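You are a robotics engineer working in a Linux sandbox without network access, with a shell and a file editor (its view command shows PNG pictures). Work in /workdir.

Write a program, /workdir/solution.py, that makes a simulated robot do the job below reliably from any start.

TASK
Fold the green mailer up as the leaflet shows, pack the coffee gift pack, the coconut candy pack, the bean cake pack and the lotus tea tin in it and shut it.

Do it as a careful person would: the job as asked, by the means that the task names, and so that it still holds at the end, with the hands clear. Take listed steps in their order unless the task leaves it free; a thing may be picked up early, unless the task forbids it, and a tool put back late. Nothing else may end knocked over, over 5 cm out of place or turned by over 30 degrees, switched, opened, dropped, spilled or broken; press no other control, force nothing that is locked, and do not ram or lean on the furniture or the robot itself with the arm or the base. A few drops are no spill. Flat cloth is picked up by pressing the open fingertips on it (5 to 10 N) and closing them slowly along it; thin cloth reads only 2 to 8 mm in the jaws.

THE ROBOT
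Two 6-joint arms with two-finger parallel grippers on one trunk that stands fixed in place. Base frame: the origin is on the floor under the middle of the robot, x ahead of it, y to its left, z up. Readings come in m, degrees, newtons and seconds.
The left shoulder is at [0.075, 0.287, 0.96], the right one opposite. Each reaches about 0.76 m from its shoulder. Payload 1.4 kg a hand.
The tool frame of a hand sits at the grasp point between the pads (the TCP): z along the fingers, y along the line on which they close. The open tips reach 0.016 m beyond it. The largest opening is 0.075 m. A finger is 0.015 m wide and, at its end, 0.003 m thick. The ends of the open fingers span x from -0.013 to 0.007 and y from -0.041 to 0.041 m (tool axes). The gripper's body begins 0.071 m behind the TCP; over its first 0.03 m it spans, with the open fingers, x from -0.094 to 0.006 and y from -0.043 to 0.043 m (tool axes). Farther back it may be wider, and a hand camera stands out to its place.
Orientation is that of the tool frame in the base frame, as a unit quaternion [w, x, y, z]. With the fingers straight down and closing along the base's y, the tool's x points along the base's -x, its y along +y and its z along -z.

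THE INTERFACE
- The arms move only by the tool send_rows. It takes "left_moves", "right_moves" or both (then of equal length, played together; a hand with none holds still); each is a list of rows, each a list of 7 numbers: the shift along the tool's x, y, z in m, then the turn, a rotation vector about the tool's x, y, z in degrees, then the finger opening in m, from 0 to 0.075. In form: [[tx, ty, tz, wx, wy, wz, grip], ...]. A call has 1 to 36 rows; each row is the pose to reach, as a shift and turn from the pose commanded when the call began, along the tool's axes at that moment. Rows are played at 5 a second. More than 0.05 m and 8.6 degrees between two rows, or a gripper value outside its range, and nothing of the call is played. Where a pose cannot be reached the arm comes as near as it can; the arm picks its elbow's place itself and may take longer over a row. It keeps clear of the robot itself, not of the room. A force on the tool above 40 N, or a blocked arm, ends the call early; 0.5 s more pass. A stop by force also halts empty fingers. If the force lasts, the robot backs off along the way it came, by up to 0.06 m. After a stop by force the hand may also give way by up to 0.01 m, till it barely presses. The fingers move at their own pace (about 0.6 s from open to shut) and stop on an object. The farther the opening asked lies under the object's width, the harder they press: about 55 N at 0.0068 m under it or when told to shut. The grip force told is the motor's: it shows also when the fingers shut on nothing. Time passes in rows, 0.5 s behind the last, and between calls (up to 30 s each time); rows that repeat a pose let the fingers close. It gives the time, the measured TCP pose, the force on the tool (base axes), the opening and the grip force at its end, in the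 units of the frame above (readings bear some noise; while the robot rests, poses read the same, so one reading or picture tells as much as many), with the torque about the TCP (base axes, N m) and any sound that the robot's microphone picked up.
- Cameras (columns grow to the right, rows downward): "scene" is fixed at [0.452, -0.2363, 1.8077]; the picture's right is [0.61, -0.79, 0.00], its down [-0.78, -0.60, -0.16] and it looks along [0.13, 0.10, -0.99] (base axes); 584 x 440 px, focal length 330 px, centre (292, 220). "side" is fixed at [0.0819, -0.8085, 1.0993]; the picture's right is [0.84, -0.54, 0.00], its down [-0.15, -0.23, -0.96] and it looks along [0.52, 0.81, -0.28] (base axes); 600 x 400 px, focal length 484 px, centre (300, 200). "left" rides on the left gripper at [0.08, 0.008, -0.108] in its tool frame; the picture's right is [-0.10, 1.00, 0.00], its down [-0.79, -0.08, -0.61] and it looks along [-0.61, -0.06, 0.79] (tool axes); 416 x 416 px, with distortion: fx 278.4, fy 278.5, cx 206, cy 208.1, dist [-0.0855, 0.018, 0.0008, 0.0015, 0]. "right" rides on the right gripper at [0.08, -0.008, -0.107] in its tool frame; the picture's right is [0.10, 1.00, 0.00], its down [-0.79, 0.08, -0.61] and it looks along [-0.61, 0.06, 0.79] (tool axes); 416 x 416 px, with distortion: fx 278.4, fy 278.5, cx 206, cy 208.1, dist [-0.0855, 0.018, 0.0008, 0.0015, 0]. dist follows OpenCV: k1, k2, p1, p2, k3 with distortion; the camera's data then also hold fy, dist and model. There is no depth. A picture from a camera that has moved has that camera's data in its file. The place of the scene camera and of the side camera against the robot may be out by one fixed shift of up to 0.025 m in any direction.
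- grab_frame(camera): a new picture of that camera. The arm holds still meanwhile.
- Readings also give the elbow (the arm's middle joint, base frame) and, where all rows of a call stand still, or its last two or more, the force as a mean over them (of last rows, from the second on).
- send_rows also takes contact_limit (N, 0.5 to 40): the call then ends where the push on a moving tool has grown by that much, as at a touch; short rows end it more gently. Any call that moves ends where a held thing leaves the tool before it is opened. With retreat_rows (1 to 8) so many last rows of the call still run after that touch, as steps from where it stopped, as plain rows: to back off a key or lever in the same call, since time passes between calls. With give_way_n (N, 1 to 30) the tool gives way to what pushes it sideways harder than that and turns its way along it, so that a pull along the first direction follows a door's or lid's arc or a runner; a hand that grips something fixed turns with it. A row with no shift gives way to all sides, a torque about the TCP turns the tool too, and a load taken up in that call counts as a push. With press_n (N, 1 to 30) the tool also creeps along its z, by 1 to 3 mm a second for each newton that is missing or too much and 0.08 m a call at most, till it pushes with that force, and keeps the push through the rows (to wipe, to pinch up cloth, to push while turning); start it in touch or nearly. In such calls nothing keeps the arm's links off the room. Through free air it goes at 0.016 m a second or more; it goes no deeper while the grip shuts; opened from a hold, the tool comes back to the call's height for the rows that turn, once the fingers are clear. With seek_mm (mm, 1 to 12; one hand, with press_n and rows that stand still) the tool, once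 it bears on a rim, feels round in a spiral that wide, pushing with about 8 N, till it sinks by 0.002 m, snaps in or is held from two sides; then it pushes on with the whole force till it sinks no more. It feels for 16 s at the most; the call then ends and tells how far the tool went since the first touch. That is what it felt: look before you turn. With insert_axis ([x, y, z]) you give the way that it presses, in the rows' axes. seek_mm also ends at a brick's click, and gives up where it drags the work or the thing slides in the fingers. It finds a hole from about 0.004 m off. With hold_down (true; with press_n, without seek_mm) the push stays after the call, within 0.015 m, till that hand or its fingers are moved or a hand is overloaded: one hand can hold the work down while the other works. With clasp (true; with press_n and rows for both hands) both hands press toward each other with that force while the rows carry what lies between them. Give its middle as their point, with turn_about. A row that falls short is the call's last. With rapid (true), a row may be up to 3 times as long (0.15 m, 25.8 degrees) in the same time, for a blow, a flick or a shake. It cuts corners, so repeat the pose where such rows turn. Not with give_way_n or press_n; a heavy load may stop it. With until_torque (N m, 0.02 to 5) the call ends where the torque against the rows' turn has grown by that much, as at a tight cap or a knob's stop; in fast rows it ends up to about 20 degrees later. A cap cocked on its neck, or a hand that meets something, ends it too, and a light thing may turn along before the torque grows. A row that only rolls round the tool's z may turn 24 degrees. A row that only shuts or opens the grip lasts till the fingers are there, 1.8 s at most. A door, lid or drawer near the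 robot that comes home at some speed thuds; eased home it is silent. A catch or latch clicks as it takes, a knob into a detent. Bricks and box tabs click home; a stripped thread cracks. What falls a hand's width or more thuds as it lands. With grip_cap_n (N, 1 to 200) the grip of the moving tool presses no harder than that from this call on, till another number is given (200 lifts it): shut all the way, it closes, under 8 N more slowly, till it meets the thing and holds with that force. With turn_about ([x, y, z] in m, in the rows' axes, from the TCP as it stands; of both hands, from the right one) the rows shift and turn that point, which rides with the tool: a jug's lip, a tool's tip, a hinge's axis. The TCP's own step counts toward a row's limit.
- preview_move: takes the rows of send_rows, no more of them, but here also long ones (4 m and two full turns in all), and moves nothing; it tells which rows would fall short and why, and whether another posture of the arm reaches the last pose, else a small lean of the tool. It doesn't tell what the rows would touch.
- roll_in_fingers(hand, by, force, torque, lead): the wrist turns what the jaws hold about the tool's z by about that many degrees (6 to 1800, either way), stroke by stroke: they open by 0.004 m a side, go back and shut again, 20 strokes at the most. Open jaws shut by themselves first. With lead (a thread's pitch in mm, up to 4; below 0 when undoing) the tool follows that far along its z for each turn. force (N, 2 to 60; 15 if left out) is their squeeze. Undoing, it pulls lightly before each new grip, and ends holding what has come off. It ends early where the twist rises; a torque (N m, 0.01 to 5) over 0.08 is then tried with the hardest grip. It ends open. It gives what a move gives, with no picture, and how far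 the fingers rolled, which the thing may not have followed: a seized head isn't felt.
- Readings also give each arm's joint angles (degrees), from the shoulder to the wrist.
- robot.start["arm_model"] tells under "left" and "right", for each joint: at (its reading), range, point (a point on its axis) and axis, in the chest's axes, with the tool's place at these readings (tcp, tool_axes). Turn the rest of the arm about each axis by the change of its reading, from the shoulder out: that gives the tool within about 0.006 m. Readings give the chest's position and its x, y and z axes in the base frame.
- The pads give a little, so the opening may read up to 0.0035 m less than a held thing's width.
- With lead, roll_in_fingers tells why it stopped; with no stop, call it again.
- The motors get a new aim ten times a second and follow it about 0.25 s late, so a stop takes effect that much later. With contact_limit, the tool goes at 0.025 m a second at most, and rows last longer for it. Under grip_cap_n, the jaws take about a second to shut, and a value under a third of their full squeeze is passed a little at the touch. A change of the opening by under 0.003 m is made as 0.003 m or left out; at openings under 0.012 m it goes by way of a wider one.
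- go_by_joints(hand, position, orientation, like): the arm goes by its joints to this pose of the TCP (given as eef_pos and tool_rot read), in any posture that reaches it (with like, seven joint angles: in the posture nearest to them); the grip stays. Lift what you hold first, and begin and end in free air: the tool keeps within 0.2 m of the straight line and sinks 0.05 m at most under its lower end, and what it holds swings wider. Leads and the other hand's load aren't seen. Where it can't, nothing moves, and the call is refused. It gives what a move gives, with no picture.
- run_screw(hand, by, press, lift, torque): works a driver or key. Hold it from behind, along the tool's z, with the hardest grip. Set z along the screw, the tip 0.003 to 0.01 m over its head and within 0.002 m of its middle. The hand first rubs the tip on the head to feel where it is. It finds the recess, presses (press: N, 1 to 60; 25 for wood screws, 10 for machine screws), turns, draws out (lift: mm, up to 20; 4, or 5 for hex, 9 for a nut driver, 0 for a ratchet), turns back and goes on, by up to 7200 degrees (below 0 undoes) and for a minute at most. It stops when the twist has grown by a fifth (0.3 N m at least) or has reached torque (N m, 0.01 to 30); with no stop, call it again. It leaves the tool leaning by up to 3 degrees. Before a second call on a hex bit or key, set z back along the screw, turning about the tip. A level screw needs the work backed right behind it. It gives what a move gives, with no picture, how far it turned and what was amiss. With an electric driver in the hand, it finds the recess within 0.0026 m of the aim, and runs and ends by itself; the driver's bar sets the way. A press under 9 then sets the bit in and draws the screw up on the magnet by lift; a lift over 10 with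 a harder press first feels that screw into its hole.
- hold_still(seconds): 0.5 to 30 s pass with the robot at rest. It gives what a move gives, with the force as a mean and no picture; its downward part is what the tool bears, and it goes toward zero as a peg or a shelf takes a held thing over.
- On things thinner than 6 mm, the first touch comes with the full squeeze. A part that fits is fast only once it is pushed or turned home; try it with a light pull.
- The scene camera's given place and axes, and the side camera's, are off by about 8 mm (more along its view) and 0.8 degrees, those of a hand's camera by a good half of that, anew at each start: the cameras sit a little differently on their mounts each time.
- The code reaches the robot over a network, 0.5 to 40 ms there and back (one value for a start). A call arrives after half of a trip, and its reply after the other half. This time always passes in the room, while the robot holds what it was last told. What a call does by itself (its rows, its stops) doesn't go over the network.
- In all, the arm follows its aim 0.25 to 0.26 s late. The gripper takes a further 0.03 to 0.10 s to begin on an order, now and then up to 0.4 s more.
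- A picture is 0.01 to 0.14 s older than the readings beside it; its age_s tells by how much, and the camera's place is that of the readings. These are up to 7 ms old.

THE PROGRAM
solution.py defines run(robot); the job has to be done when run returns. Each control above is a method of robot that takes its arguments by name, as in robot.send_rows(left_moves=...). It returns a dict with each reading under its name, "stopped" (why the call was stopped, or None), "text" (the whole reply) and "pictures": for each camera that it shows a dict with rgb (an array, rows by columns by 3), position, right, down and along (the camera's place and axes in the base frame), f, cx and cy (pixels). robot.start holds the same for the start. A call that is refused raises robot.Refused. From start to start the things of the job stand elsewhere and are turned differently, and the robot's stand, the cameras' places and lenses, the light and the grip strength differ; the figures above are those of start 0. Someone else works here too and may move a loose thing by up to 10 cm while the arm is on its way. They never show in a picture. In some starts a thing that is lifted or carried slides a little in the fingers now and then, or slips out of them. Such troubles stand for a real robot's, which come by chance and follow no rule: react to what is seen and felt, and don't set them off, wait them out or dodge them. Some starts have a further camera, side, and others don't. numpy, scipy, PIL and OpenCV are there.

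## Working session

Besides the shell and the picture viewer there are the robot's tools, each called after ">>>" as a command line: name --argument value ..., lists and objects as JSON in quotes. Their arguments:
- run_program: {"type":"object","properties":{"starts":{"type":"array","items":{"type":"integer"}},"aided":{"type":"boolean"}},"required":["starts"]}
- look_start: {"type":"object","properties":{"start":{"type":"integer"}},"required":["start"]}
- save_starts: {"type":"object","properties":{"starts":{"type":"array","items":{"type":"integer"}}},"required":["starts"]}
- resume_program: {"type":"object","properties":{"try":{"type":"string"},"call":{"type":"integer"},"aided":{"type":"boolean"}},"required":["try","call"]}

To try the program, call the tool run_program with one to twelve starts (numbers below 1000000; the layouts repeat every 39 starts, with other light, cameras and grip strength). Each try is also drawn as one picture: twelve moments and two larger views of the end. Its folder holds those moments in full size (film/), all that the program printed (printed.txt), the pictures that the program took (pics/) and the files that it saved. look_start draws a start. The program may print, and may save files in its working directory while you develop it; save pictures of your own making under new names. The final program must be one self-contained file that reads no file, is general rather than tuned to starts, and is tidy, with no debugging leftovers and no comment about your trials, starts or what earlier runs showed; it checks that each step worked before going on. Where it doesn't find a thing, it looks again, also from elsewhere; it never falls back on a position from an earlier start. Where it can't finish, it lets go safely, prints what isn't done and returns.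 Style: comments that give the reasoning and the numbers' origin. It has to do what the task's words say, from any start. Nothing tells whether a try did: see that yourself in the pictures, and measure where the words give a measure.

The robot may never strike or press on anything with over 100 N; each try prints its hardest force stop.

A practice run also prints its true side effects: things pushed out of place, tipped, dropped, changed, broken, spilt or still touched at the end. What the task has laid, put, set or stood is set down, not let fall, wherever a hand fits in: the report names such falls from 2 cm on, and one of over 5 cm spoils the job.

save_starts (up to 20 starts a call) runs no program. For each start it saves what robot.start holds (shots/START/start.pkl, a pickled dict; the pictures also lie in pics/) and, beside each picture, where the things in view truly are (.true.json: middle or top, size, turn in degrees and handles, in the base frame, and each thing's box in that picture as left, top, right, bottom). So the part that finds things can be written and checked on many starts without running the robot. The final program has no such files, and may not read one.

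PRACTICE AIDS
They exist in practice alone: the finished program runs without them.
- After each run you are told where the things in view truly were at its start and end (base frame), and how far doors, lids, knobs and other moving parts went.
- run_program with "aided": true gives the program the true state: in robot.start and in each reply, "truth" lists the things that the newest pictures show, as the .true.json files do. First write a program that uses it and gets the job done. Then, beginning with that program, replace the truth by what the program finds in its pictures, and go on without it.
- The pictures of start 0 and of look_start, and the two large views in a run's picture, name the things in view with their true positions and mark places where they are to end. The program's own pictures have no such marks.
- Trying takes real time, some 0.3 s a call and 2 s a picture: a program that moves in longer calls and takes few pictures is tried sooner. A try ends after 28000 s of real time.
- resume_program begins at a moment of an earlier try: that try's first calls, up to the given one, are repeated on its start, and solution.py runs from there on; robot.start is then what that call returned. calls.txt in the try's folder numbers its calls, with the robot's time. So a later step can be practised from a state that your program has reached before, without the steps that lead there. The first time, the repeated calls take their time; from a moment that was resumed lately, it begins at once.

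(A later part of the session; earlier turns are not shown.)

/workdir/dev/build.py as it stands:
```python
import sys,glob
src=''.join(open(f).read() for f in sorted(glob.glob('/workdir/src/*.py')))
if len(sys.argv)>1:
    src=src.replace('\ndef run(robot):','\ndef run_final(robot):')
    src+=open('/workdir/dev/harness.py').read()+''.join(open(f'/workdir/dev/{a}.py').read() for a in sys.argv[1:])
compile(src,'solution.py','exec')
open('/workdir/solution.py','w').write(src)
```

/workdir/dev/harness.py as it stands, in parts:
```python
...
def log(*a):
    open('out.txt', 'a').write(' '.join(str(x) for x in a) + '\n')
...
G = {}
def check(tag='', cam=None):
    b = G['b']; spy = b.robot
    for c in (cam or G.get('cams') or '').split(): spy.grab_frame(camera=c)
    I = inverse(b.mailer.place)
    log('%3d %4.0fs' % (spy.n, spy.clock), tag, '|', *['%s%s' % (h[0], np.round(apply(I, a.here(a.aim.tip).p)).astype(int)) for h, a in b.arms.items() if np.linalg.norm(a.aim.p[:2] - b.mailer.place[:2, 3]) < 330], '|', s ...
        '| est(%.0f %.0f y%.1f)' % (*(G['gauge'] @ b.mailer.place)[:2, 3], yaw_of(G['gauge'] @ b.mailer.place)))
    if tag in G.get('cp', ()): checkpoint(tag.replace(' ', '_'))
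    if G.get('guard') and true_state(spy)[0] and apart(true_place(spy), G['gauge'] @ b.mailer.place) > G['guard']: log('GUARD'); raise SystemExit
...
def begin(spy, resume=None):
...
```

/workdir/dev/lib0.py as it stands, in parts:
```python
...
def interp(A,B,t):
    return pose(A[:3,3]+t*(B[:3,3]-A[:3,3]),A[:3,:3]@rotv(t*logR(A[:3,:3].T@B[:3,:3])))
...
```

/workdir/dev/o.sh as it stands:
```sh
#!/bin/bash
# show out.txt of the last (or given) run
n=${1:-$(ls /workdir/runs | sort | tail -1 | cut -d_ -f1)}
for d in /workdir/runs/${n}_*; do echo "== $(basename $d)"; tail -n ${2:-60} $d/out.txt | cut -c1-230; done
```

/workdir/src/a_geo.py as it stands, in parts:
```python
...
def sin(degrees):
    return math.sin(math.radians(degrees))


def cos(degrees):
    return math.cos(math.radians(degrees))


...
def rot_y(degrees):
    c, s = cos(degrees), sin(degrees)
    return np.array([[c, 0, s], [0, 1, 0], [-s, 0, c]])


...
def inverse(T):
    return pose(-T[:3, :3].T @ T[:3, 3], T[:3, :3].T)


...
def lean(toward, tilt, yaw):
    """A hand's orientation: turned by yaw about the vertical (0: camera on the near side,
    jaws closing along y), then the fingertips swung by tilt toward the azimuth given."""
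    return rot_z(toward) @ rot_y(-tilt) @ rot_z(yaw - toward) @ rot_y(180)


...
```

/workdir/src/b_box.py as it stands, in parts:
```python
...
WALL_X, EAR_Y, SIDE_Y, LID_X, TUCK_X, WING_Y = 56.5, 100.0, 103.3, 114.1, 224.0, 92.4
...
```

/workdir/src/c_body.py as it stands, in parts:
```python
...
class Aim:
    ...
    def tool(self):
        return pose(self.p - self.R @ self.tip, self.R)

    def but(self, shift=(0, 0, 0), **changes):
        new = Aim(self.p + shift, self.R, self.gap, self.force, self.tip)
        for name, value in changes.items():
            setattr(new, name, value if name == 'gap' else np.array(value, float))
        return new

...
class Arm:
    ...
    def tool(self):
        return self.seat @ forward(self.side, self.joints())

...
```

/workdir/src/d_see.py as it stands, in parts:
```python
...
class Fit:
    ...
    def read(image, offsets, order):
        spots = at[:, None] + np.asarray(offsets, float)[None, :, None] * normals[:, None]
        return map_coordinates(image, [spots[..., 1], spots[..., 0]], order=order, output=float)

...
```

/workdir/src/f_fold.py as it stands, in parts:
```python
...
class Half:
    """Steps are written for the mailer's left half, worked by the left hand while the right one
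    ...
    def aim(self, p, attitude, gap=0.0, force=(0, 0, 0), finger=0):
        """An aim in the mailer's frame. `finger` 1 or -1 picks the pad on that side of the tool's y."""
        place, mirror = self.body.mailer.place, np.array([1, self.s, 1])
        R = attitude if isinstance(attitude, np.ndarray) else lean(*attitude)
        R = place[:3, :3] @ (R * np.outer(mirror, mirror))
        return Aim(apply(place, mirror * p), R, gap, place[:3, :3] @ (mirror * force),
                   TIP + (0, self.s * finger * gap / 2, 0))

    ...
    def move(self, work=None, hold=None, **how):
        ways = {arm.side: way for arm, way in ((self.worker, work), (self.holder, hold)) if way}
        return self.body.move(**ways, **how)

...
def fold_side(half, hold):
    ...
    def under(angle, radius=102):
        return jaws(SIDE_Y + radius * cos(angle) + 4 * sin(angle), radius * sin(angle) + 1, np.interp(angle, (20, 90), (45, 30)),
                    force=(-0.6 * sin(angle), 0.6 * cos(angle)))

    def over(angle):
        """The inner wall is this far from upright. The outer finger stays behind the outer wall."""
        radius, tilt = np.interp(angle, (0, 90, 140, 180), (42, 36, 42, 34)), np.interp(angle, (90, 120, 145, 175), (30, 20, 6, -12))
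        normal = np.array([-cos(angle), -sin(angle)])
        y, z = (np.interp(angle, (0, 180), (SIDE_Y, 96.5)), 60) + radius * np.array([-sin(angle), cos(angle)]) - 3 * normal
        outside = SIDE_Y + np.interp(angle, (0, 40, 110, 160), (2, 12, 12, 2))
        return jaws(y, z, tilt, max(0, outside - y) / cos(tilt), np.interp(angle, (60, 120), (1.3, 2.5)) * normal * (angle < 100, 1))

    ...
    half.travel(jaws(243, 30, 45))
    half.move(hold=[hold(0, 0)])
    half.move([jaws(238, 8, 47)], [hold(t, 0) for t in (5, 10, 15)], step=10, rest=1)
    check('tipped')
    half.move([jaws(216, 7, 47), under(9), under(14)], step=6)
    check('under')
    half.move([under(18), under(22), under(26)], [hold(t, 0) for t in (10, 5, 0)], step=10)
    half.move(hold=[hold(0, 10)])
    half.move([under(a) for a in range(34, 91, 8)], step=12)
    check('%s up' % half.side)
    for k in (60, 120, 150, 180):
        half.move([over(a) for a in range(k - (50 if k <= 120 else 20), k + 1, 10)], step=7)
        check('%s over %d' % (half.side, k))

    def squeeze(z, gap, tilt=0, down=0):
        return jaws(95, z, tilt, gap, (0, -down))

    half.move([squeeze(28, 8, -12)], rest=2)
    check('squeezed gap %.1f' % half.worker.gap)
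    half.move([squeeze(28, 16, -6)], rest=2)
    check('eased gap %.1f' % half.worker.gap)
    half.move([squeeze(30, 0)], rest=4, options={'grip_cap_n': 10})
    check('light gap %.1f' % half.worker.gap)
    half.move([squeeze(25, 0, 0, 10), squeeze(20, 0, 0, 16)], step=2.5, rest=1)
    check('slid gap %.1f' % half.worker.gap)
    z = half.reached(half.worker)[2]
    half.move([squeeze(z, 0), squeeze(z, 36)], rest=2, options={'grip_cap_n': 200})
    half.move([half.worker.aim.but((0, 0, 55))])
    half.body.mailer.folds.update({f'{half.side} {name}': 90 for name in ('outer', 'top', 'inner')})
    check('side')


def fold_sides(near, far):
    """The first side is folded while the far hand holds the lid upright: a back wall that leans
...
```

>>> resume_program --try "051_start17" --call 164 --aided true

```text
start 17: the program ran to its end; ended at 359 s after 75 calls; force stops 0; side effects: none; picture: runs/062_start17/film.png
truly, at the start (base frame, m): green mailer middle [0.363, -0.196, 0.721], turned -57.0 degrees; coffee gift pack middle [0.345, 0.175, 0.731], turned -81.0 degrees; green mailer inside top [0.366, -0.194, 0.723], turned -57.0 degrees; coconut candy pack middle [0.327, -0.423, 0.729], turned -106.0 degrees; bean cake pack middle [0.475, 0.179, 0.729], turned -120.0 degrees; lotus tea tin middle [0.443, -0.467, 0.73], turned 9.0 degrees; green mailer left inner wall middle [0.255, -0.032, 0.721], turned to 0.0 degrees (shut 90.0, open 0.0); green mailer left wall top middle [0.272, -0.058, 0.721], turned to 0.0 degrees (shut 90.0, open 0.0); green mailer left outer wall middle [0.29, -0.086, 0.721], turned to -0.0 degrees (shut 90.0, open 0.0); green mailer left back ear middle [0.365, -0.046, 0.721], turned to 0.0 degrees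 (shut 90.0, open 0.0); green mailer right front ear middle [0.361, -0.347, 0.721], turned to -0.0 degrees (shut 90.0, open 0.0); green mailer front wall middle [0.292, -0.243, 0.721], turned to 0.0 degrees (shut 90.0, open 0.0); green mailer left front ear middle [0.224, -0.138, 0.721], turned to -0.0 degrees (shut 90.0, open 0.0); green mailer right outer wall middle [0.436, -0.307, 0.721], turned to -0.0 degrees (shut 90.0, open 0.0); green mailer left lid wing middle [0.443, -0.008, 0.721], turned to 0.0 degrees (shut 90.0, open 0.0); green mailer right wall top middle [0.453, -0.334, 0.721], turned to 0.0 degrees (shut 90.0, open 0.0)
truly, at the end (base frame, m): green mailer middle [0.398, -0.154, 0.721], turned -91.0 degrees; coffee gift pack middle [0.345, 0.175, 0.731], turned -81.0 degrees; green mailer inside top [0.402, -0.154, 0.723], turned -91.0 degrees; coconut candy pack middle [0.327, -0.423, 0.729], turned -106.0 degrees; bean cake pack middle [0.475, 0.179, 0.729], turned -120.0 degrees; lotus tea tin middle [0.443, -0.467, 0.73], turned 9.0 degrees; green mailer right wall top middle [0.395, -0.298, 0.766], turned to 52.5 degrees (shut 90.0, open 0.0); green mailer right inner wall middle [0.396, -0.272, 0.782], turned to 55.8 degrees (shut 90.0, open 0.0); green mailer right front ear middle [0.362, -0.255, 0.751], turned to 87.2 degrees (shut 90.0, open 0.0); green mailer right lid wing middle [0.467, -0.269, 0.834], turned to 0.1 degrees (shut 90.0, open 0.0); green mailer right outer wall middle [0.396, -0.278, 0.742], turned to 44.9 degrees (shut 90.0, open 0.0); green mailer right back ear middle [0.432, -0.256, 0.752], turned to 86.7 degrees (shut 90.0, open 0.0); green mailer tuck flap middle [0.479, -0.155, 0.913], turned to 0.2 degrees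 (shut 90.0, open 0.0); green mailer front wall middle [0.339, -0.153, 0.75], turned to 85.0 degrees (shut 90.0, open 0.0); green mailer lid middle [0.469, -0.155, 0.833], turned to 0.8 degrees (shut 90.0, open 0.0); table chilli sauce bottle middle [0.27, -0.85, 0.821], turned -160.0 degrees
truly, parts that move: green mailer left inner wall turns from 90 (shut) to 0 (open) degrees: 0 at the start, 0 to 115.7 on the way, 67.1 at the end; green mailer left wall top turns from 90 (shut) to 0 (open) degrees: 0 at the start, 0 to 72.3 on the way, 37.6 at the end; green mailer left outer wall turns from 90 (shut) to 0 (open) degrees: -0 at the start, -0 to 90.4 on the way, 51.3 at the end; green mailer left back ear turns from 90 (shut) to 0 (open) degrees: 0 at the start, 0 to 97 on the way, 83.7 at the end; green mailer right front ear turns from 90 (shut) to 0 (open) degrees: -0 at the start, -0 to 93.5 on the way, 87.2 at the end; green mailer front wall turns from 90 (shut) to 0 (open) degrees: 0 at the start, 0 to 88.8 on the way, 85 at the end; green mailer left front ear turns from 90 (shut) to 0 (open) degrees: -0 at the start, -0 to 90.1 on the way, 87.3 at the end; green mailer right outer wall turns from 90 (shut) to 0 (open) degrees: -0 at the start, -0 to 90.6 on the way, 44.9 at the end
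```

```bash
cd /workdir && dev/o.sh "" 60
```

```text
== 062_start17
171  282s tipped | l[113  71  99] r[ -19 -239    8] | lw=4 lbe=84 tf=-1 back=74 lfe=87 box(399 -153 14 y0 t13) | est(396 -152 y0.3)
173  284s under | l[114  75  99] r[ -14 -215   22] | lw=4 ri=3 rt=4 lbe=84 ro=5 tf=-1 back=72 rfe=88 rbe=87 box(401 -148 12 y0 t12) | est(396 -152 y0.3)
177  291s right up | l[ 59  73 115] r[ -19 -109  104] | lw=4 ri=6 rt=7 lid=2 rfe=88 ro=81 lbe=84 rbe=89 tf=-1 box(400 -149 0 y0 t0) | est(396 -152 y0.3)
179  293s right over 60 | l[ 59  73 115] r[-20 -68  83] | lw=4 rt=45 ri=13 rfe=90 ro=90 rbe=90 lid=2 lbe=84 tf=-1 box(400 -149 0 y0 t0) | est(396 -152 y0.3)
181  296s right over 120 | l[ 59  73 115] r[-19 -60  47] | rfe=90 lw=4 rt=96 ro=90 ri=18 rbe=90 lid=2 lbe=84 front=85 box(400 -149 0 y0 t0) | est(396 -152 y0.3)
checkpoint right_over_120 call 181
183  297s right over 150 | l[ 59  74 115] r[-16 -69  31] | rfe=90 lw=3 ri=44 rt=98 ro=90 rbe=90 lid=2 lbe=84 front=86 box(401 -149 1 y0 t0) | est(396 -152 y0.3)
185  299s right over 180 | l[ 67  82 115] r[ -5 -79  43] | rfe=90 lw=2 rt=87 ri=76 ro=90 rbe=90 lid=7 lbe=84 front=86 box(407 -149 7 y3 t3) | est(396 -152 y0.3)
187  300s squeezed gap 17.1 | l[ 69  83 115] r[ -4 -82  46] | rfe=94 lw=3 ri=84 rt=81 ro=91 rbe=92 lid=9 lbe=84 front=86 box(407 -148 9 y2 t4) | est(396 -152 y0.3)
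189  301s eased gap 17.1 | l[ 67  79 115] r[ -5 -83  37] | rfe=90 lw=3 rt=80 ri=86 ro=90 rbe=90 lid=7 lbe=84 front=85 box(406 -148 4 y2 t2) | est(396 -152 y0.3)
191  302s light gap 15.4 | l[ 67  78 114] r[ -9 -92  34] | rfe=89 lw=4 rt=80 ri=88 ro=89 rbe=89 lid=6 lbe=84 front=85 box(405 -148 2 y2 t1) | est(396 -152 y0.3)
193  304s slid gap 15.7 | l[ 65  76 114] r[ -8 -92  30] | rfe=89 lw=4 ri=89 rt=80 ro=89 rbe=89 lid=4 lbe=84 front=85 box(404 -148 0 y1 t0) | est(396 -152 y0.3)
196  307s side | l[ 64  76 115] r[-20 -91  87] | lw=3 ri=56 rt=53 rfe=87 ro=51 lid=5 lbe=84 rbe=87 box(404 -148 0 y2 t0) | est(396 -152 y0.3)
199  311s first side | l[ 64 164 111] r[-20 -91  87] | ri=56 rt=52 lw=5 rfe=87 ro=51 rbe=87 lbe=84 box(399 -154 0 y0 t0) | est(396 -152 y0.3)
checkpoint first_side call 199
207  325s tipped | l[-18 238   8] r[-45 -54  61] | rfe=87 front=87 ri=56 ro=45 rt=53 rbe=87 back=80 box(400 -152 16 y-1 t16) | est(396 -152 y0.3)
209  327s under | l[-13 210  23] r[-45 -58  60] | li=3 rfe=87 front=89 lt=4 ri=56 ro=45 lo=7 rt=52 rbe=87 lfe=87 box(400 -157 16 y-1 t15) | est(396 -152 y0.3)
213  334s left up | l[-19 107 102] r[-56 -56  31] | li=6 rfe=87 lt=7 front=88 ri=56 ro=45 lfe=89 lo=82 rt=52 lw=5 box(398 -156 0 y-2 t0) | est(396 -152 y0.3)
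215  336s left over 60 | l[-19  66  87] r[-56 -56  31] | lt=43 li=14 rfe=87 lfe=90 lo=90 front=88 lbe=92 ri=56 ro=45 rt=52 box(398 -156 0 y-2 t0) | est(396 -152 y0.3)
217  338s left over 120 | l[-18  58  49] r[-56 -56  31] | lt=72 lfe=90 li=42 lo=90 rfe=87 lbe=97 front=88 ri=56 ro=45 rt=52 box(398 -156 0 y-2 t0) | est(396 -152 y0.3)
checkpoint left_over_120 call 217
219  339s left over 150 | l[-16  70  32] r[-56 -56  31] | lfe=89 li=74 lt=71 lo=88 rfe=87 lbe=89 front=88 ri=56 ro=45 rt=52 box(398 -156 0 y-2 t0) | est(396 -152 y0.3)
221  341s left over 180 | l[-17  92  29] r[-56 -56  31] | lfe=90 li=111 lo=90 lt=68 rfe=87 lbe=90 front=88 ri=56 ro=45 rt=52 box(397 -156 0 y-1 t0) | est(396 -152 y0.3)
223  342s squeezed gap 12.8 | l[-17  93  31] r[-56 -57  31] | lfe=90 li=114 lo=90 lt=66 rfe=87 lbe=90 front=88 ri=56 ro=45 rt=52 box(397 -156 1 y-1 t0) | est(396 -152 y0.3)
225  343s eased gap 15.9 | l[-16  87  30] r[-56 -57  31] | lfe=90 li=109 lo=90 lt=63 rfe=87 lbe=89 front=88 ri=56 ro=45 rt=52 box(397 -156 1 y-1 t0) | est(396 -152 y0.3)
227  345s light gap 8.4 | l[-18  96  30] r[-56 -57  31] | lfe=90 li=116 lo=90 lt=64 rfe=87 lbe=90 front=88 ri=56 ro=45 rt=52 box(397 -156 1 y-1 t0) | est(396 -152 y0.3)
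229  346s slid gap 8.4 | l[-18  93  30] r[-56 -57  31] | lfe=90 li=116 lo=90 lt=64 rfe=87 lbe=90 front=88 ri=56 ro=45 rt=52 box(397 -156 0 y-1 t0) | est(396 -152 y0.3)
232  349s side | l[-24  92  85] r[-56 -57  31] | li=67 rfe=87 lt=38 front=88 lfe=87 lo=52 ri=56 ro=45 lbe=84 rt=52 box(397 -155 1 y-1 t0) | est(396 -152 y0.3)
239  358s sides | r[-144 -280  231] | rt=52 ri=56 rfe=87 ro=45 rbe=87 front=85 lid=1 box(398 -154 0 y-1 t0) | est(396 -194 y0.3)
checkpoint sides call 239
GUARD
end: calls 239 pics 28 clock 358.2 real 164
```

```bash
cd /workdir && cat > dev/x10.py <<'E'
def experiment(spy):
    b=begin(spy,'/workdir/runs/062_start17/state_left_over_120.pkl')
    G.update(cams='scene',cp=(),guard=40)
    half=Half(b,'left')
    def jaws(y, z, tilt, gap=0.0, force=(0, 0)):
        return half.aim((-20, y, z), rot_y(-15) @ lean(-90, tilt, 0), gap, (0, *force), -1)
    def over(angle):
        radius, tilt = np.interp(angle, (0, 90, 140, 180), (42, 36, 40, 36)), np.interp(angle, (90, 120, 145, 175), (30, 20, 10, 0))
        normal = np.array([-cos(angle), -sin(angle)])
        y, z = (np.interp(angle, (0, 180), (SIDE_Y, 96.5)), 60) + radius * np.array([-sin(angle), cos(angle)]) - 3 * normal
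        outside = SIDE_Y + np.interp(angle, (0, 40, 110, 160), (2, 12, 12, 2))
        return jaws(y, z, tilt, max(0, outside - y) / cos(tilt), np.interp(angle, (60, 120), (1.3, 2.5)) * normal * (angle < 100, 1))
    half.move([over(a) for a in range(130,181,10)],step=7);check('180')
    half.move([jaws(95,26,0,0,(0,-3))],rest=3,options={'grip_cap_n':20});check('shut %.1f'%half.worker.gap)
    for t in (-8,-16,-24,-30):
        half.move([jaws(95,26,t,0,(0,-5))],swing=3,rest=2);check('tilt %d %.1f'%(t,half.worker.gap))
        R=inverse(b.mailer.place)[:3,:3]@half.worker.tool()[:3,:3];log('  true tilt',np.degrees(np.arcsin(R[1,2])))
    half.move([jaws(95,26,-30,40)],rest=2,options={'grip_cap_n':200});check('open')
    half.move([jaws(85,30,-10,40),jaws(85,85,-10,40)]);check('away')
E
python3 dev/build.py x10
```

```text
(no output)
```

>>> resume_program --try "062_start17" --call 217 --aided true

```text
start 17: the program ran to its end; ended at 345 s after 8 calls; force stops 0; side effects: gift box front is still touched; gift box left side is still touched; gift box left inner is still touched; picture: runs/063_start17/film.png
truly, at the start (base frame, m): green mailer middle [0.363, -0.196, 0.721], turned -57.0 degrees; coffee gift pack middle [0.345, 0.175, 0.731], turned -81.0 degrees; green mailer inside top [0.366, -0.194, 0.723], turned -57.0 degrees; coconut candy pack middle [0.327, -0.423, 0.729], turned -106.0 degrees; bean cake pack middle [0.475, 0.179, 0.729], turned -120.0 degrees; lotus tea tin middle [0.443, -0.467, 0.73], turned 9.0 degrees; green mailer left inner wall middle [0.255, -0.032, 0.721], turned to 0.0 degrees (shut 90.0, open 0.0); green mailer left wall top middle [0.272, -0.058, 0.721], turned to 0.0 degrees (shut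 90.0, open 0.0); green mailer left outer wall middle [0.29, -0.086, 0.721], turned to -0.0 degrees (shut 90.0, open 0.0); green mailer left back ear middle [0.365, -0.046, 0.721], turned to 0.0 degrees (shut 90.0, open 0.0); green mailer right front ear middle [0.361, -0.347, 0.721], turned to -0.0 degrees (shut 90.0, open 0.0); green mailer front wall middle [0.292, -0.243, 0.721], turned to 0.0 degrees (shut 90.0, open 0.0); green mailer left front ear middle [0.224, -0.138, 0.721], turned to -0.0 degrees (shut 90.0, open 0.0); green mailer right outer wall middle [0.436, -0.307, 0.721], turned to -0.0 degrees (shut 90.0, open 0.0); green mailer left lid wing middle [0.443, -0.008, 0.721], turned to 0.0 degrees (shut 90.0, open 0.0); green mailer right wall top middle [0.453, -0.334, 0.721], turned to 0.0 degrees (shut 90.0, open 0.0)
truly, at the end (base frame, m): green mailer middle [0.398, -0.156, 0.722], turned -91.0 degrees; coffee gift pack middle [0.345, 0.175, 0.731], turned -81.0 degrees; green mailer inside top [0.402, -0.156, 0.723], turned -91.0 degrees; coconut candy pack middle [0.327, -0.423, 0.729], turned -106.0 degrees; bean cake pack middle [0.475, 0.179, 0.729], turned -120.0 degrees; lotus tea tin middle [0.443, -0.467, 0.73], turned 9.0 degrees; green mailer left front ear middle [0.367, -0.056, 0.75], turned to 90.0 degrees (shut 90.0, open 0.0); green mailer left inner wall middle [0.4, -0.06, 0.754], turned to 112.3 degrees (shut 90.0, open 0.0); green mailer left outer wall middle [0.4, -0.053, 0.751], turned to 90.4 degrees (shut 90.0, open 0.0); green mailer left wall top middle [0.4, -0.057, 0.781], turned to 67.7 degrees (shut 90.0, open 0.0); green mailer right front ear middle [0.364, -0.257, 0.75], turned to 87.2 degrees (shut 90.0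, open 0.0); green mailer left back ear middle [0.435, -0.057, 0.752], turned to 90.0 degrees (shut 90.0, open 0.0); green mailer front wall middle [0.341, -0.155, 0.75], turned to 88.4 degrees (shut 90.0, open 0.0); green mailer right inner wall middle [0.396, -0.274, 0.782], turned to 55.8 degrees (shut 90.0, open 0.0); green mailer right outer wall middle [0.396, -0.28, 0.742], turned to 44.9 degrees (shut 90.0, open 0.0); green mailer right wall top middle [0.395, -0.3, 0.766], turned to 52.5 degrees (shut 90.0, open 0.0)
truly, parts that move: green mailer left inner wall turns from 90 (shut) to 0 (open) degrees: 0 at the start, 0 to 112.5 on the way, 112.3 at the end; green mailer left wall top turns from 90 (shut) to 0 (open) degrees: 0 at the start, 0 to 72.3 on the way, 67.7 at the end; green mailer left outer wall turns from 90 (shut) to 0 (open) degrees: -0 at the start, -0 to 90.4 on the way, 90.4 at the end; green mailer left back ear turns from 90 (shut) to 0 (open) degrees: 0 at the start, 0 to 97 on the way, 90 at the end; green mailer right front ear turns from 90 (shut) to 0 (open) degrees: -0 at the start, -0 to 93.5 on the way, 87.2 at the end; green mailer front wall turns from 90 (shut) to 0 (open) degrees: 0 at the start, 0 to 88.8 on the way, 88.4 at the end; green mailer left front ear turns from 90 (shut) to 0 (open) degrees: -0 at the start, -0 to 90.1 on the way, 90 at the end; green mailer right outer wall turns from 90 (shut) to 0 (open) degrees: -0 at the start, -0 to 90.6 on the way, 44.9 at the end
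```

```bash
cd /workdir && dev/o.sh "" 60
```

```text
== 063_start17
   !! 218 stopped stopped in row 6 (left hand): the held thing left the tool; the commanded pose is now the measured one
219  340s 180 | l[-15  90  29] r[-54 -55  32] | lfe=90 li=109 lo=90 lt=67 rfe=87 lbe=90 front=88 ri=56 ro=45 rt=52 box(398 -156 1 y-2 t0) | est(396 -152 y0.3)
221  341s shut 9.0 | l[-15  95  29] r[-54 -55  32] | lfe=90 li=112 lo=90 lt=67 rfe=87 lbe=90 front=88 ri=56 ro=45 rt=52 box(398 -156 1 y-1 t0) | est(396 -152 y0.3)
223  344s tilt -8 11.3 | l[-16  96  29] r[-54 -55  32] | lfe=90 li=112 lo=90 lt=68 rfe=87 lbe=90 front=88 ri=56 ro=45 rt=52 box(398 -156 0 y-1 t0) | est(396 -152 y0.3)
  true tilt 7.524214870602986
225  345s tilt -16 16.2 | l[-17  97  28] r[-54 -56  32] | lfe=90 li=112 lo=90 lt=68 rfe=87 lbe=90 front=88 ri=56 ro=45 rt=52 box(398 -156 1 y-1 t0) | est(396 -152 y0.3)
  true tilt 15.189720436836481
Traceback (most recent call last):
  File "solution.py", line 1249, in run
    try: experiment(spy)
         ~~~~~~~~~~^^^^^
  File "solution.py", line 1309, in experiment
    half.move([jaws(95,26,t,0,(0,-5))],swing=3,rest=2);check('tilt %d %.1f'%(t,half.worker.gap))
    ~~~~~~~~~^^^^^^^^^^^^^^^^^^^^^^^^^^^^^^^^^^^^^^^^^
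  File "solution.py", line 846, in move
    return self.body.move(**ways, **how)
           ~~~~~~~~~~~~~~^^^^^^^^^^^^^^^
  File "solution.py", line 431, in move
    raise Failed(f'the {side} hand cannot reach where it is needed')
<run_path>.Failed: the left hand cannot reach where it is needed

end: calls 225 pics 4 clock 345.0 real 21
```

```bash
cd /workdir && python3 - <<'E'
s=open('src/f_fold.py').read()
s=s.replace("np.interp(angle, (0, 90, 140, 180), (42, 36, 42, 34)), np.interp(angle, (90, 120, 145, 175), (30, 20, 6, -12))","np.interp(angle, (30, 140), (50, 28)), np.interp(angle, (90, 120, 145, 175), (30, 20, 10, 0))")
s=s.replace("under(a) for a in range(34, 91, 8)","under(a, np.interp(a, (34, 90), (102, 112))) for a in range(34, 91, 8)")
s=s.replace("for k in (60, 120, 150, 180):\n        half.move([over(a) for a in range(k - (50 if k <= 120 else 20), k + 1, 10)], step=7)","for k in (60, 90, 120, 150, 180):\n        half.move([over(a) for a in range(k - (50 if k <= 60 else 20), k + 1, 10)], step=7)")
a=s.index("    half.move([squeeze(28, 8, -12)], rest=2)");b=s.index("    half.move([half.worker.aim.but((0, 0, 55))])")
s=s[:a]+'''    half.move([squeeze(30, 0, 0, 3)], rest=3, options={'grip_cap_n': 25})
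    check('squeezed gap %.1f' % half.worker.gap)
    half.move([squeeze(30, 0, -10, 5)], swing=3, rest=2)
    check('tilted gap %.1f' % half.worker.gap)
    half.move([squeeze(30, 0, -18, 5)], swing=3, rest=2)
    check('tilted gap %.1f' % half.worker.gap)
    half.move([squeeze(30, 0, 0, 0)], swing=3, rest=2)
    check('back gap %.1f' % half.worker.gap)
    half.move([squeeze(30, 40).but((0, -10 * half.s, 0))], rest=2, options={'grip_cap_n': 200})
'''+s[b:]
open('src/f_fold.py','w').write(s)
E
cat > dev/x9.py <<'E'
def experiment(spy):
    b=begin(spy,'/workdir/runs/051_start17/state_ears.pkl')
    G.update(cams='scene',cp=('right up','right over 180','first side','sides'),guard=40)
    global hold_wall
    def hold_wall(h): raise SystemExit
    fold_sides(Half(b,'right'),Half(b,'left'))
E
python3 dev/build.py x9
```

```text
(no output)
```

>>> resume_program --try "051_start17" --call 164 --aided true

```text
start 17: the program ran to its end; ended at 312 s after 37 calls; force stops 0; side effects: none; picture: runs/064_start17/film.png
truly, at the start (base frame, m): green mailer middle [0.363, -0.196, 0.721], turned -57.0 degrees; coffee gift pack middle [0.345, 0.175, 0.731], turned -81.0 degrees; green mailer inside top [0.366, -0.194, 0.723], turned -57.0 degrees; coconut candy pack middle [0.327, -0.423, 0.729], turned -106.0 degrees; bean cake pack middle [0.475, 0.179, 0.729], turned -120.0 degrees; lotus tea tin middle [0.443, -0.467, 0.73], turned 9.0 degrees; green mailer left inner wall middle [0.255, -0.032, 0.721], turned to 0.0 degrees (shut 90.0, open 0.0); green mailer left wall top middle [0.272, -0.058, 0.721], turned to 0.0 degrees (shut 90.0, open 0.0); green mailer left outer wall middle [0.29, -0.086, 0.721], turned to -0.0 degrees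 (shut 90.0, open 0.0); green mailer left back ear middle [0.365, -0.046, 0.721], turned to 0.0 degrees (shut 90.0, open 0.0); green mailer right front ear middle [0.361, -0.347, 0.721], turned to -0.0 degrees (shut 90.0, open 0.0); green mailer front wall middle [0.292, -0.243, 0.721], turned to 0.0 degrees (shut 90.0, open 0.0); green mailer left front ear middle [0.224, -0.138, 0.721], turned to -0.0 degrees (shut 90.0, open 0.0); green mailer right outer wall middle [0.436, -0.307, 0.721], turned to -0.0 degrees (shut 90.0, open 0.0); green mailer left lid wing middle [0.443, -0.008, 0.721], turned to 0.0 degrees (shut 90.0, open 0.0); green mailer right wall top middle [0.453, -0.334, 0.721], turned to 0.0 degrees (shut 90.0, open 0.0)
truly, at the end (base frame, m): green mailer middle [0.395, -0.155, 0.721], turned -90.0 degrees; coffee gift pack middle [0.345, 0.175, 0.731], turned -81.0 degrees; green mailer inside top [0.399, -0.155, 0.723], turned -90.0 degrees; coconut candy pack middle [0.327, -0.423, 0.729], turned -106.0 degrees; bean cake pack middle [0.475, 0.179, 0.729], turned -120.0 degrees; lotus tea tin middle [0.443, -0.467, 0.73], turned 9.0 degrees; green mailer right inner wall middle [0.394, -0.267, 0.786], turned to 48.1 degrees (shut 90.0, open 0.0); green mailer right wall top middle [0.394, -0.293, 0.77], turned to 53.7 degrees (shut 90.0, open 0.0); green mailer left lid wing middle [0.459, -0.042, 0.835], turned to 5.2 degrees (shut 90.0, open 0.0); green mailer right front ear middle [0.36, -0.256, 0.751], turned to 87.0 degrees (shut 90.0, open 0.0); green mailer right outer wall middle [0.394, -0.276, 0.744], turned to 51.3 degrees (shut 90.0, open 0.0); green mailer right lid wing middle [0.459, -0.268, 0.835], turned to 0.1 degrees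 (shut 90.0, open 0.0); green mailer right back ear middle [0.428, -0.256, 0.751], turned to 86.8 degrees (shut 90.0, open 0.0); green mailer left back ear middle [0.43, -0.052, 0.751], turned to 83.6 degrees (shut 90.0, open 0.0); green mailer front wall middle [0.336, -0.154, 0.75], turned to 84.9 degrees (shut 90.0, open 0.0); green mailer left inner wall middle [0.396, 0.042, 0.723], turned to -0.0 degrees (shut 90.0, open 0.0)
truly, parts that move: green mailer left inner wall turns from 90 (shut) to 0 (open) degrees: 0 at the start, 0 to 0 on the way, -0 at the end; green mailer left wall top turns from 90 (shut) to 0 (open) degrees: 0 at the start, 0 to 0 on the way, 0 at the end; green mailer left outer wall turns from 90 (shut) to 0 (open) degrees: -0 at the start, -0 to 0.5 on the way, 0.5 at the end; green mailer left back ear turns from 90 (shut) to 0 (open) degrees: 0 at the start, 0 to 83.7 on the way, 83.6 at the end; green mailer right front ear turns from 90 (shut) to 0 (open) degrees: -0 at the start, -0 to 93.3 on the way, 87 at the end; green mailer front wall turns from 90 (shut) to 0 (open) degrees: 0 at the start, 0 to 85.9 on the way, 84.9 at the end; green mailer left front ear turns from 90 (shut) to 0 (open) degrees: -0 at the start, -0 to 87.3 on the way, 87.3 at the end; green mailer right outer wall turns from 90 (shut) to 0 (open) degrees: -0 at the start, -0 to 90.6 on the way, 51.3 at the end
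```

```bash
cd /workdir && dev/o.sh "" 60
```

```text
== 064_start17
171  282s tipped | l[113  72  99] r[ -19 -238    8] | lw=4 lbe=84 tf=-1 back=74 lfe=87 box(398 -153 14 y-1 t13) | est(396 -152 y0.3)
173  284s under | l[113  75  98] r[ -14 -214   22] | lw=4 ri=3 rt=4 lbe=84 ro=6 tf=-1 back=72 rfe=88 rbe=87 box(399 -147 13 y0 t13) | est(396 -152 y0.3)
177  291s right up | l[ 58  74 115] r[ -20 -109  113] | lw=4 ri=7 rt=8 lid=1 lbe=84 rfe=88 ro=80 rbe=89 tf=-1 box(399 -149 1 y0 t0) | est(396 -152 y0.3)
checkpoint right_up call 177
179  294s right over 60 | l[ 58  74 115] r[-20 -63  86] | lw=4 rt=46 ri=12 rfe=90 ro=90 rbe=90 lid=1 lbe=84 tf=-1 box(399 -149 0 y0 t0) | est(396 -152 y0.3)
181  296s right over 90 | l[ 58  74 115] r[-19 -60  62] | rt=82 lw=4 rfe=89 ri=11 ro=88 rbe=89 lid=1 lbe=84 front=85 box(399 -149 0 y0 t0) | est(396 -152 y0.3)
183  297s right over 120 | l[ 58  74 115] r[-19 -64  52] | lw=4 rt=88 rfe=91 ri=25 ro=86 rbe=89 lid=1 lbe=84 front=85 box(399 -149 0 y0 t0) | est(396 -152 y0.3)
185  298s right over 150 | l[ 58  74 115] r[-18 -76  41] | rfe=90 lw=4 rt=97 ri=43 ro=88 rbe=89 lid=1 lbe=84 front=86 box(399 -149 0 y0 t0) | est(396 -152 y0.3)
187  299s right over 180 | l[ 58  74 115] r[-18 -87  38] | rfe=89 lw=4 rt=97 ri=64 ro=89 rbe=89 lid=1 lbe=84 front=86 box(399 -149 0 y0 t0) | est(396 -152 y0.3)
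checkpoint right_over_180 call 187
189  300s squeezed gap 16.2 | l[ 58  74 115] r[-17 -93  37] | rfe=89 lw=4 rt=97 ri=64 ro=89 rbe=89 lid=1 lbe=84 front=86 box(399 -149 0 y0 t0) | est(396 -152 y0.3)
191  302s tilted gap 17.7 | l[ 62  77 115] r[ -8 -88  40] | rfe=90 lw=3 rt=91 ri=70 ro=90 rbe=90 lid=2 lbe=84 front=86 box(404 -147 2 y1 t1) | est(396 -152 y0.3)
193  304s tilted gap 22.3 | l[ 67  79 114] r[  0 -88  45] | rfe=93 lw=3 rt=90 ri=72 ro=91 rbe=94 lid=7 lbe=84 front=86 tf=-7 box(406 -146 6 y2 t5) | est(396 -152 y0.3)
195  306s back gap 12.5 | l[ 63  79 115] r[ -6 -91  39] | rfe=90 lw=3 rt=73 ri=98 ro=90 rbe=90 lid=1 lbe=84 front=85 box(406 -146 0 y2 t0) | est(396 -152 y0.3)
198  308s side | l[ 63  79 115] r[-20 -82  86] | lw=3 ri=48 rfe=87 rt=54 ro=52 lid=2 lbe=84 rbe=87 tf=-2 box(406 -146 1 y2 t0) | est(396 -152 y0.3)
201  312s first side | l[ 62 164 112] r[-20 -82  86] | ri=48 rt=54 lw=5 rfe=87 ro=51 rbe=87 lbe=84 front=85 box(395 -155 0 y0 t0) | est(396 -152 y0.3)
checkpoint first_side call 201
end: calls 201 pics 14 clock 312.1 real 97
```

```bash
cd /workdir && cat > dev/x10.py <<'E'
def experiment(spy):
    b=begin(spy,'/workdir/runs/064_start17/state_right_over_180.pkl')
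    G.update(cams='scene',cp=(),guard=40)
    half=Half(b,'right')
    def jaws(y, z, tilt, gap=0.0, force=(0, 0),fw=27):
        return half.aim((-22, y, z), rot_y(-fw) @ lean(-90, tilt, 0), gap, (0, *force), -1)
    def ck(t): check(t+' gap %.1f'%half.worker.gap)
    half.move([jaws(82,32,0,26),jaws(82,30,-20,34)],swing=4,rest=1);ck('tilt')
    half.move([jaws(84,30,-20,0)],rest=3,options={'grip_cap_n':25});ck('shut')
    for t,y in ((-10,90),(0,94),(5,95)):
        half.move([jaws(y,31,t,0)],swing=3,rest=2);ck('roll %d'%t)
    half.move([jaws(94,31,0,0)],swing=3,rest=1);ck('level')
    for fw in (35,20,27):
        half.move([jaws(94,31,0,0,fw=fw)],swing=3,rest=1);ck('rock %d'%fw)
    half.move([jaws(93,31,0,13)],rest=2,options={'grip_cap_n':200});ck('ease')
    half.move([jaws(94,31,0,0)],rest=3,options={'grip_cap_n':25});ck('shut')
    half.move([jaws(95,29,-15,0,(0,-4))],swing=3,rest=2);ck('down')
    half.move([jaws(80,31,0,40)],rest=2,options={'grip_cap_n':200});ck('open')
    half.move([jaws(80,85,0,40)]);ck('away')
E
python3 dev/build.py x10
```

```text
(no output)
```

>>> resume_program --try "064_start17" --call 187 --aided true

```text
start 17: the program ran to its end; ended at 321 s after 28 calls; force stops 0; side effects: gift box lid is still touched; gift box left dust is still touched; picture: runs/065_start17/film.png
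truly, at the start (base frame, m): green mailer middle [0.363, -0.196, 0.721], turned -57.0 degrees; coffee gift pack middle [0.345, 0.175, 0.731], turned -81.0 degrees; green mailer inside top [0.366, -0.194, 0.723], turned -57.0 degrees; coconut candy pack middle [0.327, -0.423, 0.729], turned -106.0 degrees; bean cake pack middle [0.475, 0.179, 0.729], turned -120.0 degrees; lotus tea tin middle [0.443, -0.467, 0.73], turned 9.0 degrees; green mailer left inner wall middle [0.255, -0.032, 0.721], turned to 0.0 degrees (shut 90.0, open 0.0); green mailer left wall top middle [0.272, -0.058, 0.721], turned to 0.0 degrees (shut 90.0, open 0.0); green mailer left outer wall middle [0.29, -0.086, 0.721], turned to -0.0 degrees (shut 90.0, open 0.0); green mailer left back ear middle [0.365, -0.046, 0.721], turned to 0.0 degrees (shut 90.0, open 0.0); green mailer right front ear middle [0.361, -0.347, 0.721], turned to -0.0 degrees (shut 90.0, open 0.0); green mailer front wall middle [0.292, -0.243, 0.721], turned to 0.0 degrees (shut 90.0, open 0.0); green mailer left front ear middle [0.224, -0.138, 0.721], turned to -0.0 degrees (shut 90.0, open 0.0); green mailer right outer wall middle [0.436, -0.307, 0.721], turned to -0.0 degrees (shut 90.0, open 0.0); green mailer left lid wing middle [0.443, -0.008, 0.721], turned to 0.0 degrees (shut 90.0, open 0.0); green mailer right wall top middle [0.453, -0.334, 0.721], turned to 0.0 degrees (shut 90.0, open 0.0)
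truly, at the end (base frame, m): green mailer middle [0.399, -0.149, 0.722], turned -90.0 degrees; coffee gift pack middle [0.345, 0.175, 0.731], turned -81.0 degrees; green mailer inside top [0.403, -0.149, 0.723], turned -90.0 degrees; coconut candy pack middle [0.327, -0.423, 0.729], turned -106.0 degrees; bean cake pack middle [0.475, 0.179, 0.729], turned -120.0 degrees; lotus tea tin middle [0.443, -0.467, 0.73], turned 9.0 degrees; green mailer left lid wing middle [0.456, -0.036, 0.835], turned to 3.9 degrees (shut 90.0, open 0.0); green mailer right wall top middle [0.399, -0.25, 0.78], turned to 80.1 degrees (shut 90.0, open 0.0); green mailer right front ear middle [0.366, -0.249, 0.75], turned to 89.5 degrees (shut 90.0, open 0.0); green mailer right inner wall middle [0.399, -0.246, 0.752], turned to 99.0 degrees (shut 90.0, open 0.0); green mailer right outer wall middle [0.399, -0.253, 0.751], turned to 89.6 degrees (shut 90.0, open 0.0); green mailer lid middle [0.457, -0.15, 0.834], turned to 1.3 degrees (shut 90.0, open 0.0); green mailer right lid wing middle [0.456, -0.263, 0.835], turned to 0.1 degrees (shut 90.0, open 0.0); green mailer left back ear middle [0.432, -0.047, 0.75], turned to 83.6 degrees (shut 90.0, open 0.0); green mailer right back ear middle [0.431, -0.25, 0.75], turned to 89.5 degrees (shut 90.0, open 0.0); green mailer tuck flap middle [0.458, -0.15, 0.915], turned to -1.0 degrees (shut 90.0, open 0.0)
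truly, parts that move: green mailer left inner wall turns from 90 (shut) to 0 (open) degrees: 0 at the start, 0 to 0 on the way, -0 at the end; green mailer left wall top turns from 90 (shut) to 0 (open) degrees: 0 at the start, 0 to 0 on the way, 0 at the end; green mailer left outer wall turns from 90 (shut) to 0 (open) degrees: -0 at the start, -0 to 0.5 on the way, 0.5 at the end; green mailer left back ear turns from 90 (shut) to 0 (open) degrees: 0 at the start, 0 to 83.7 on the way, 83.6 at the end; green mailer right front ear turns from 90 (shut) to 0 (open) degrees: -0 at the start, -0 to 93.2 on the way, 89.5 at the end; green mailer front wall turns from 90 (shut) to 0 (open) degrees: 0 at the start, 0 to 87.7 on the way, 87.7 at the end; green mailer left front ear turns from 90 (shut) to 0 (open) degrees: -0 at the start, -0 to 87.3 on the way, 87.3 at the end; green mailer right outer wall turns from 90 (shut) to 0 (open) degrees: -0 at the start, -0 to 90.6 on the way, 89.6 at the end
```

```bash
cd /workdir && dev/o.sh "" 60
```

```text
== 065_start17
189  302s tilt gap 32.8 | l[ 58  73 115] r[-16 -79  31] | rfe=90 lw=4 rt=97 ri=60 ro=89 rbe=89 lid=1 lbe=84 front=86 tf=-1 box(399 -149 0 y0 t0) | est(396 -152 y0.3)
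191  303s shut gap 29.9 | l[ 58  74 115] r[-20 -95  37] | rfe=93 lw=4 rt=94 ri=66 ro=91 rbe=94 lid=1 lbe=84 front=86 tf=-1 box(399 -149 0 y0 t0) | est(396 -152 y0.3)
193  305s roll -10 gap 18.8 | l[ 58  74 115] r[-21 -94  39] | rfe=93 lw=4 rt=78 ri=89 ro=91 rbe=94 lid=1 lbe=84 front=86 tf=-1 box(399 -149 0 y0 t0) | est(396 -152 y0.3)
195  307s roll 0 gap 8.7 | l[ 58  74 115] r[-20 -97  38] | rfe=90 lw=4 rt=69 ri=111 ro=90 rbe=90 lid=1 lbe=84 front=86 box(399 -149 0 y0 t0) | est(396 -152 y0.3)
197  308s roll 5 gap 9.3 | l[ 58  74 115] r[-20 -97  38] | rfe=90 lw=4 rt=69 ri=111 ro=90 rbe=90 lid=1 lbe=84 front=86 box(399 -149 0 y0 t0) | est(396 -152 y0.3)
199  309s level gap 9.0 | l[ 58  74 115] r[-20 -97  38] | rfe=90 lw=4 rt=72 ri=108 ro=90 rbe=90 lid=1 lbe=84 front=86 box(399 -149 0 y0 t0) | est(396 -152 y0.3)
201  311s rock 35 gap 9.0 | l[ 58  74 115] r[-18 -97  38] | rfe=90 lw=4 rt=72 ri=108 ro=90 rbe=90 lid=1 lbe=84 front=85 box(399 -149 0 y0 t0) | est(396 -152 y0.3)
203  312s rock 20 gap 9.0 | l[ 58  74 115] r[-21 -96  37] | rfe=90 lw=4 rt=73 ri=107 ro=90 rbe=90 lid=1 lbe=84 front=85 box(399 -149 1 y0 t0) | est(396 -152 y0.3)
205  314s rock 27 gap 9.0 | l[ 58  74 115] r[-19 -97  37] | rfe=90 lw=4 rt=73 ri=107 ro=90 rbe=90 lid=1 lbe=84 front=85 box(399 -149 0 y0 t0) | est(396 -152 y0.3)
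207  315s ease gap 13.3 | l[ 58  74 115] r[-19 -89  36] | rfe=89 lw=4 rt=74 ri=98 ro=89 rbe=90 lid=1 lbe=84 front=85 box(400 -149 0 y0 t0) | est(396 -152 y0.3)
209  316s shut gap 8.7 | l[ 58  74 115] r[-19 -97  36] | rfe=90 lw=4 rt=69 ri=111 ro=90 rbe=90 lid=1 lbe=84 front=85 box(400 -149 1 y0 t0) | est(396 -152 y0.3)
   !! 210 heard click, click
211  318s down gap 15.1 | l[ 58  74 115] r[-19 -99  35] | rfe=90 lw=4 rt=80 ri=100 ro=90 rbe=90 lid=1 lbe=84 front=85 tf=-1 box(399 -149 0 y0 t0) | est(396 -152 y0.3)
213  320s open gap 40.3 | l[ 58  74 115] r[-22 -81  31] | rfe=90 lw=4 ro=90 ri=99 rt=80 rbe=90 lid=1 lbe=84 front=88 box(399 -149 1 y0 t0) | est(396 -152 y0.3)
215  321s away gap 40.3 | l[ 58  74 115] r[-22 -82  85] | lw=4 rt=80 rfe=90 ri=99 ro=90 lid=1 lbe=84 rbe=90 tf=-1 box(399 -149 1 y0 t0) | est(396 -152 y0.3)
end: calls 215 pics 14 clock 320.9 real 66
```

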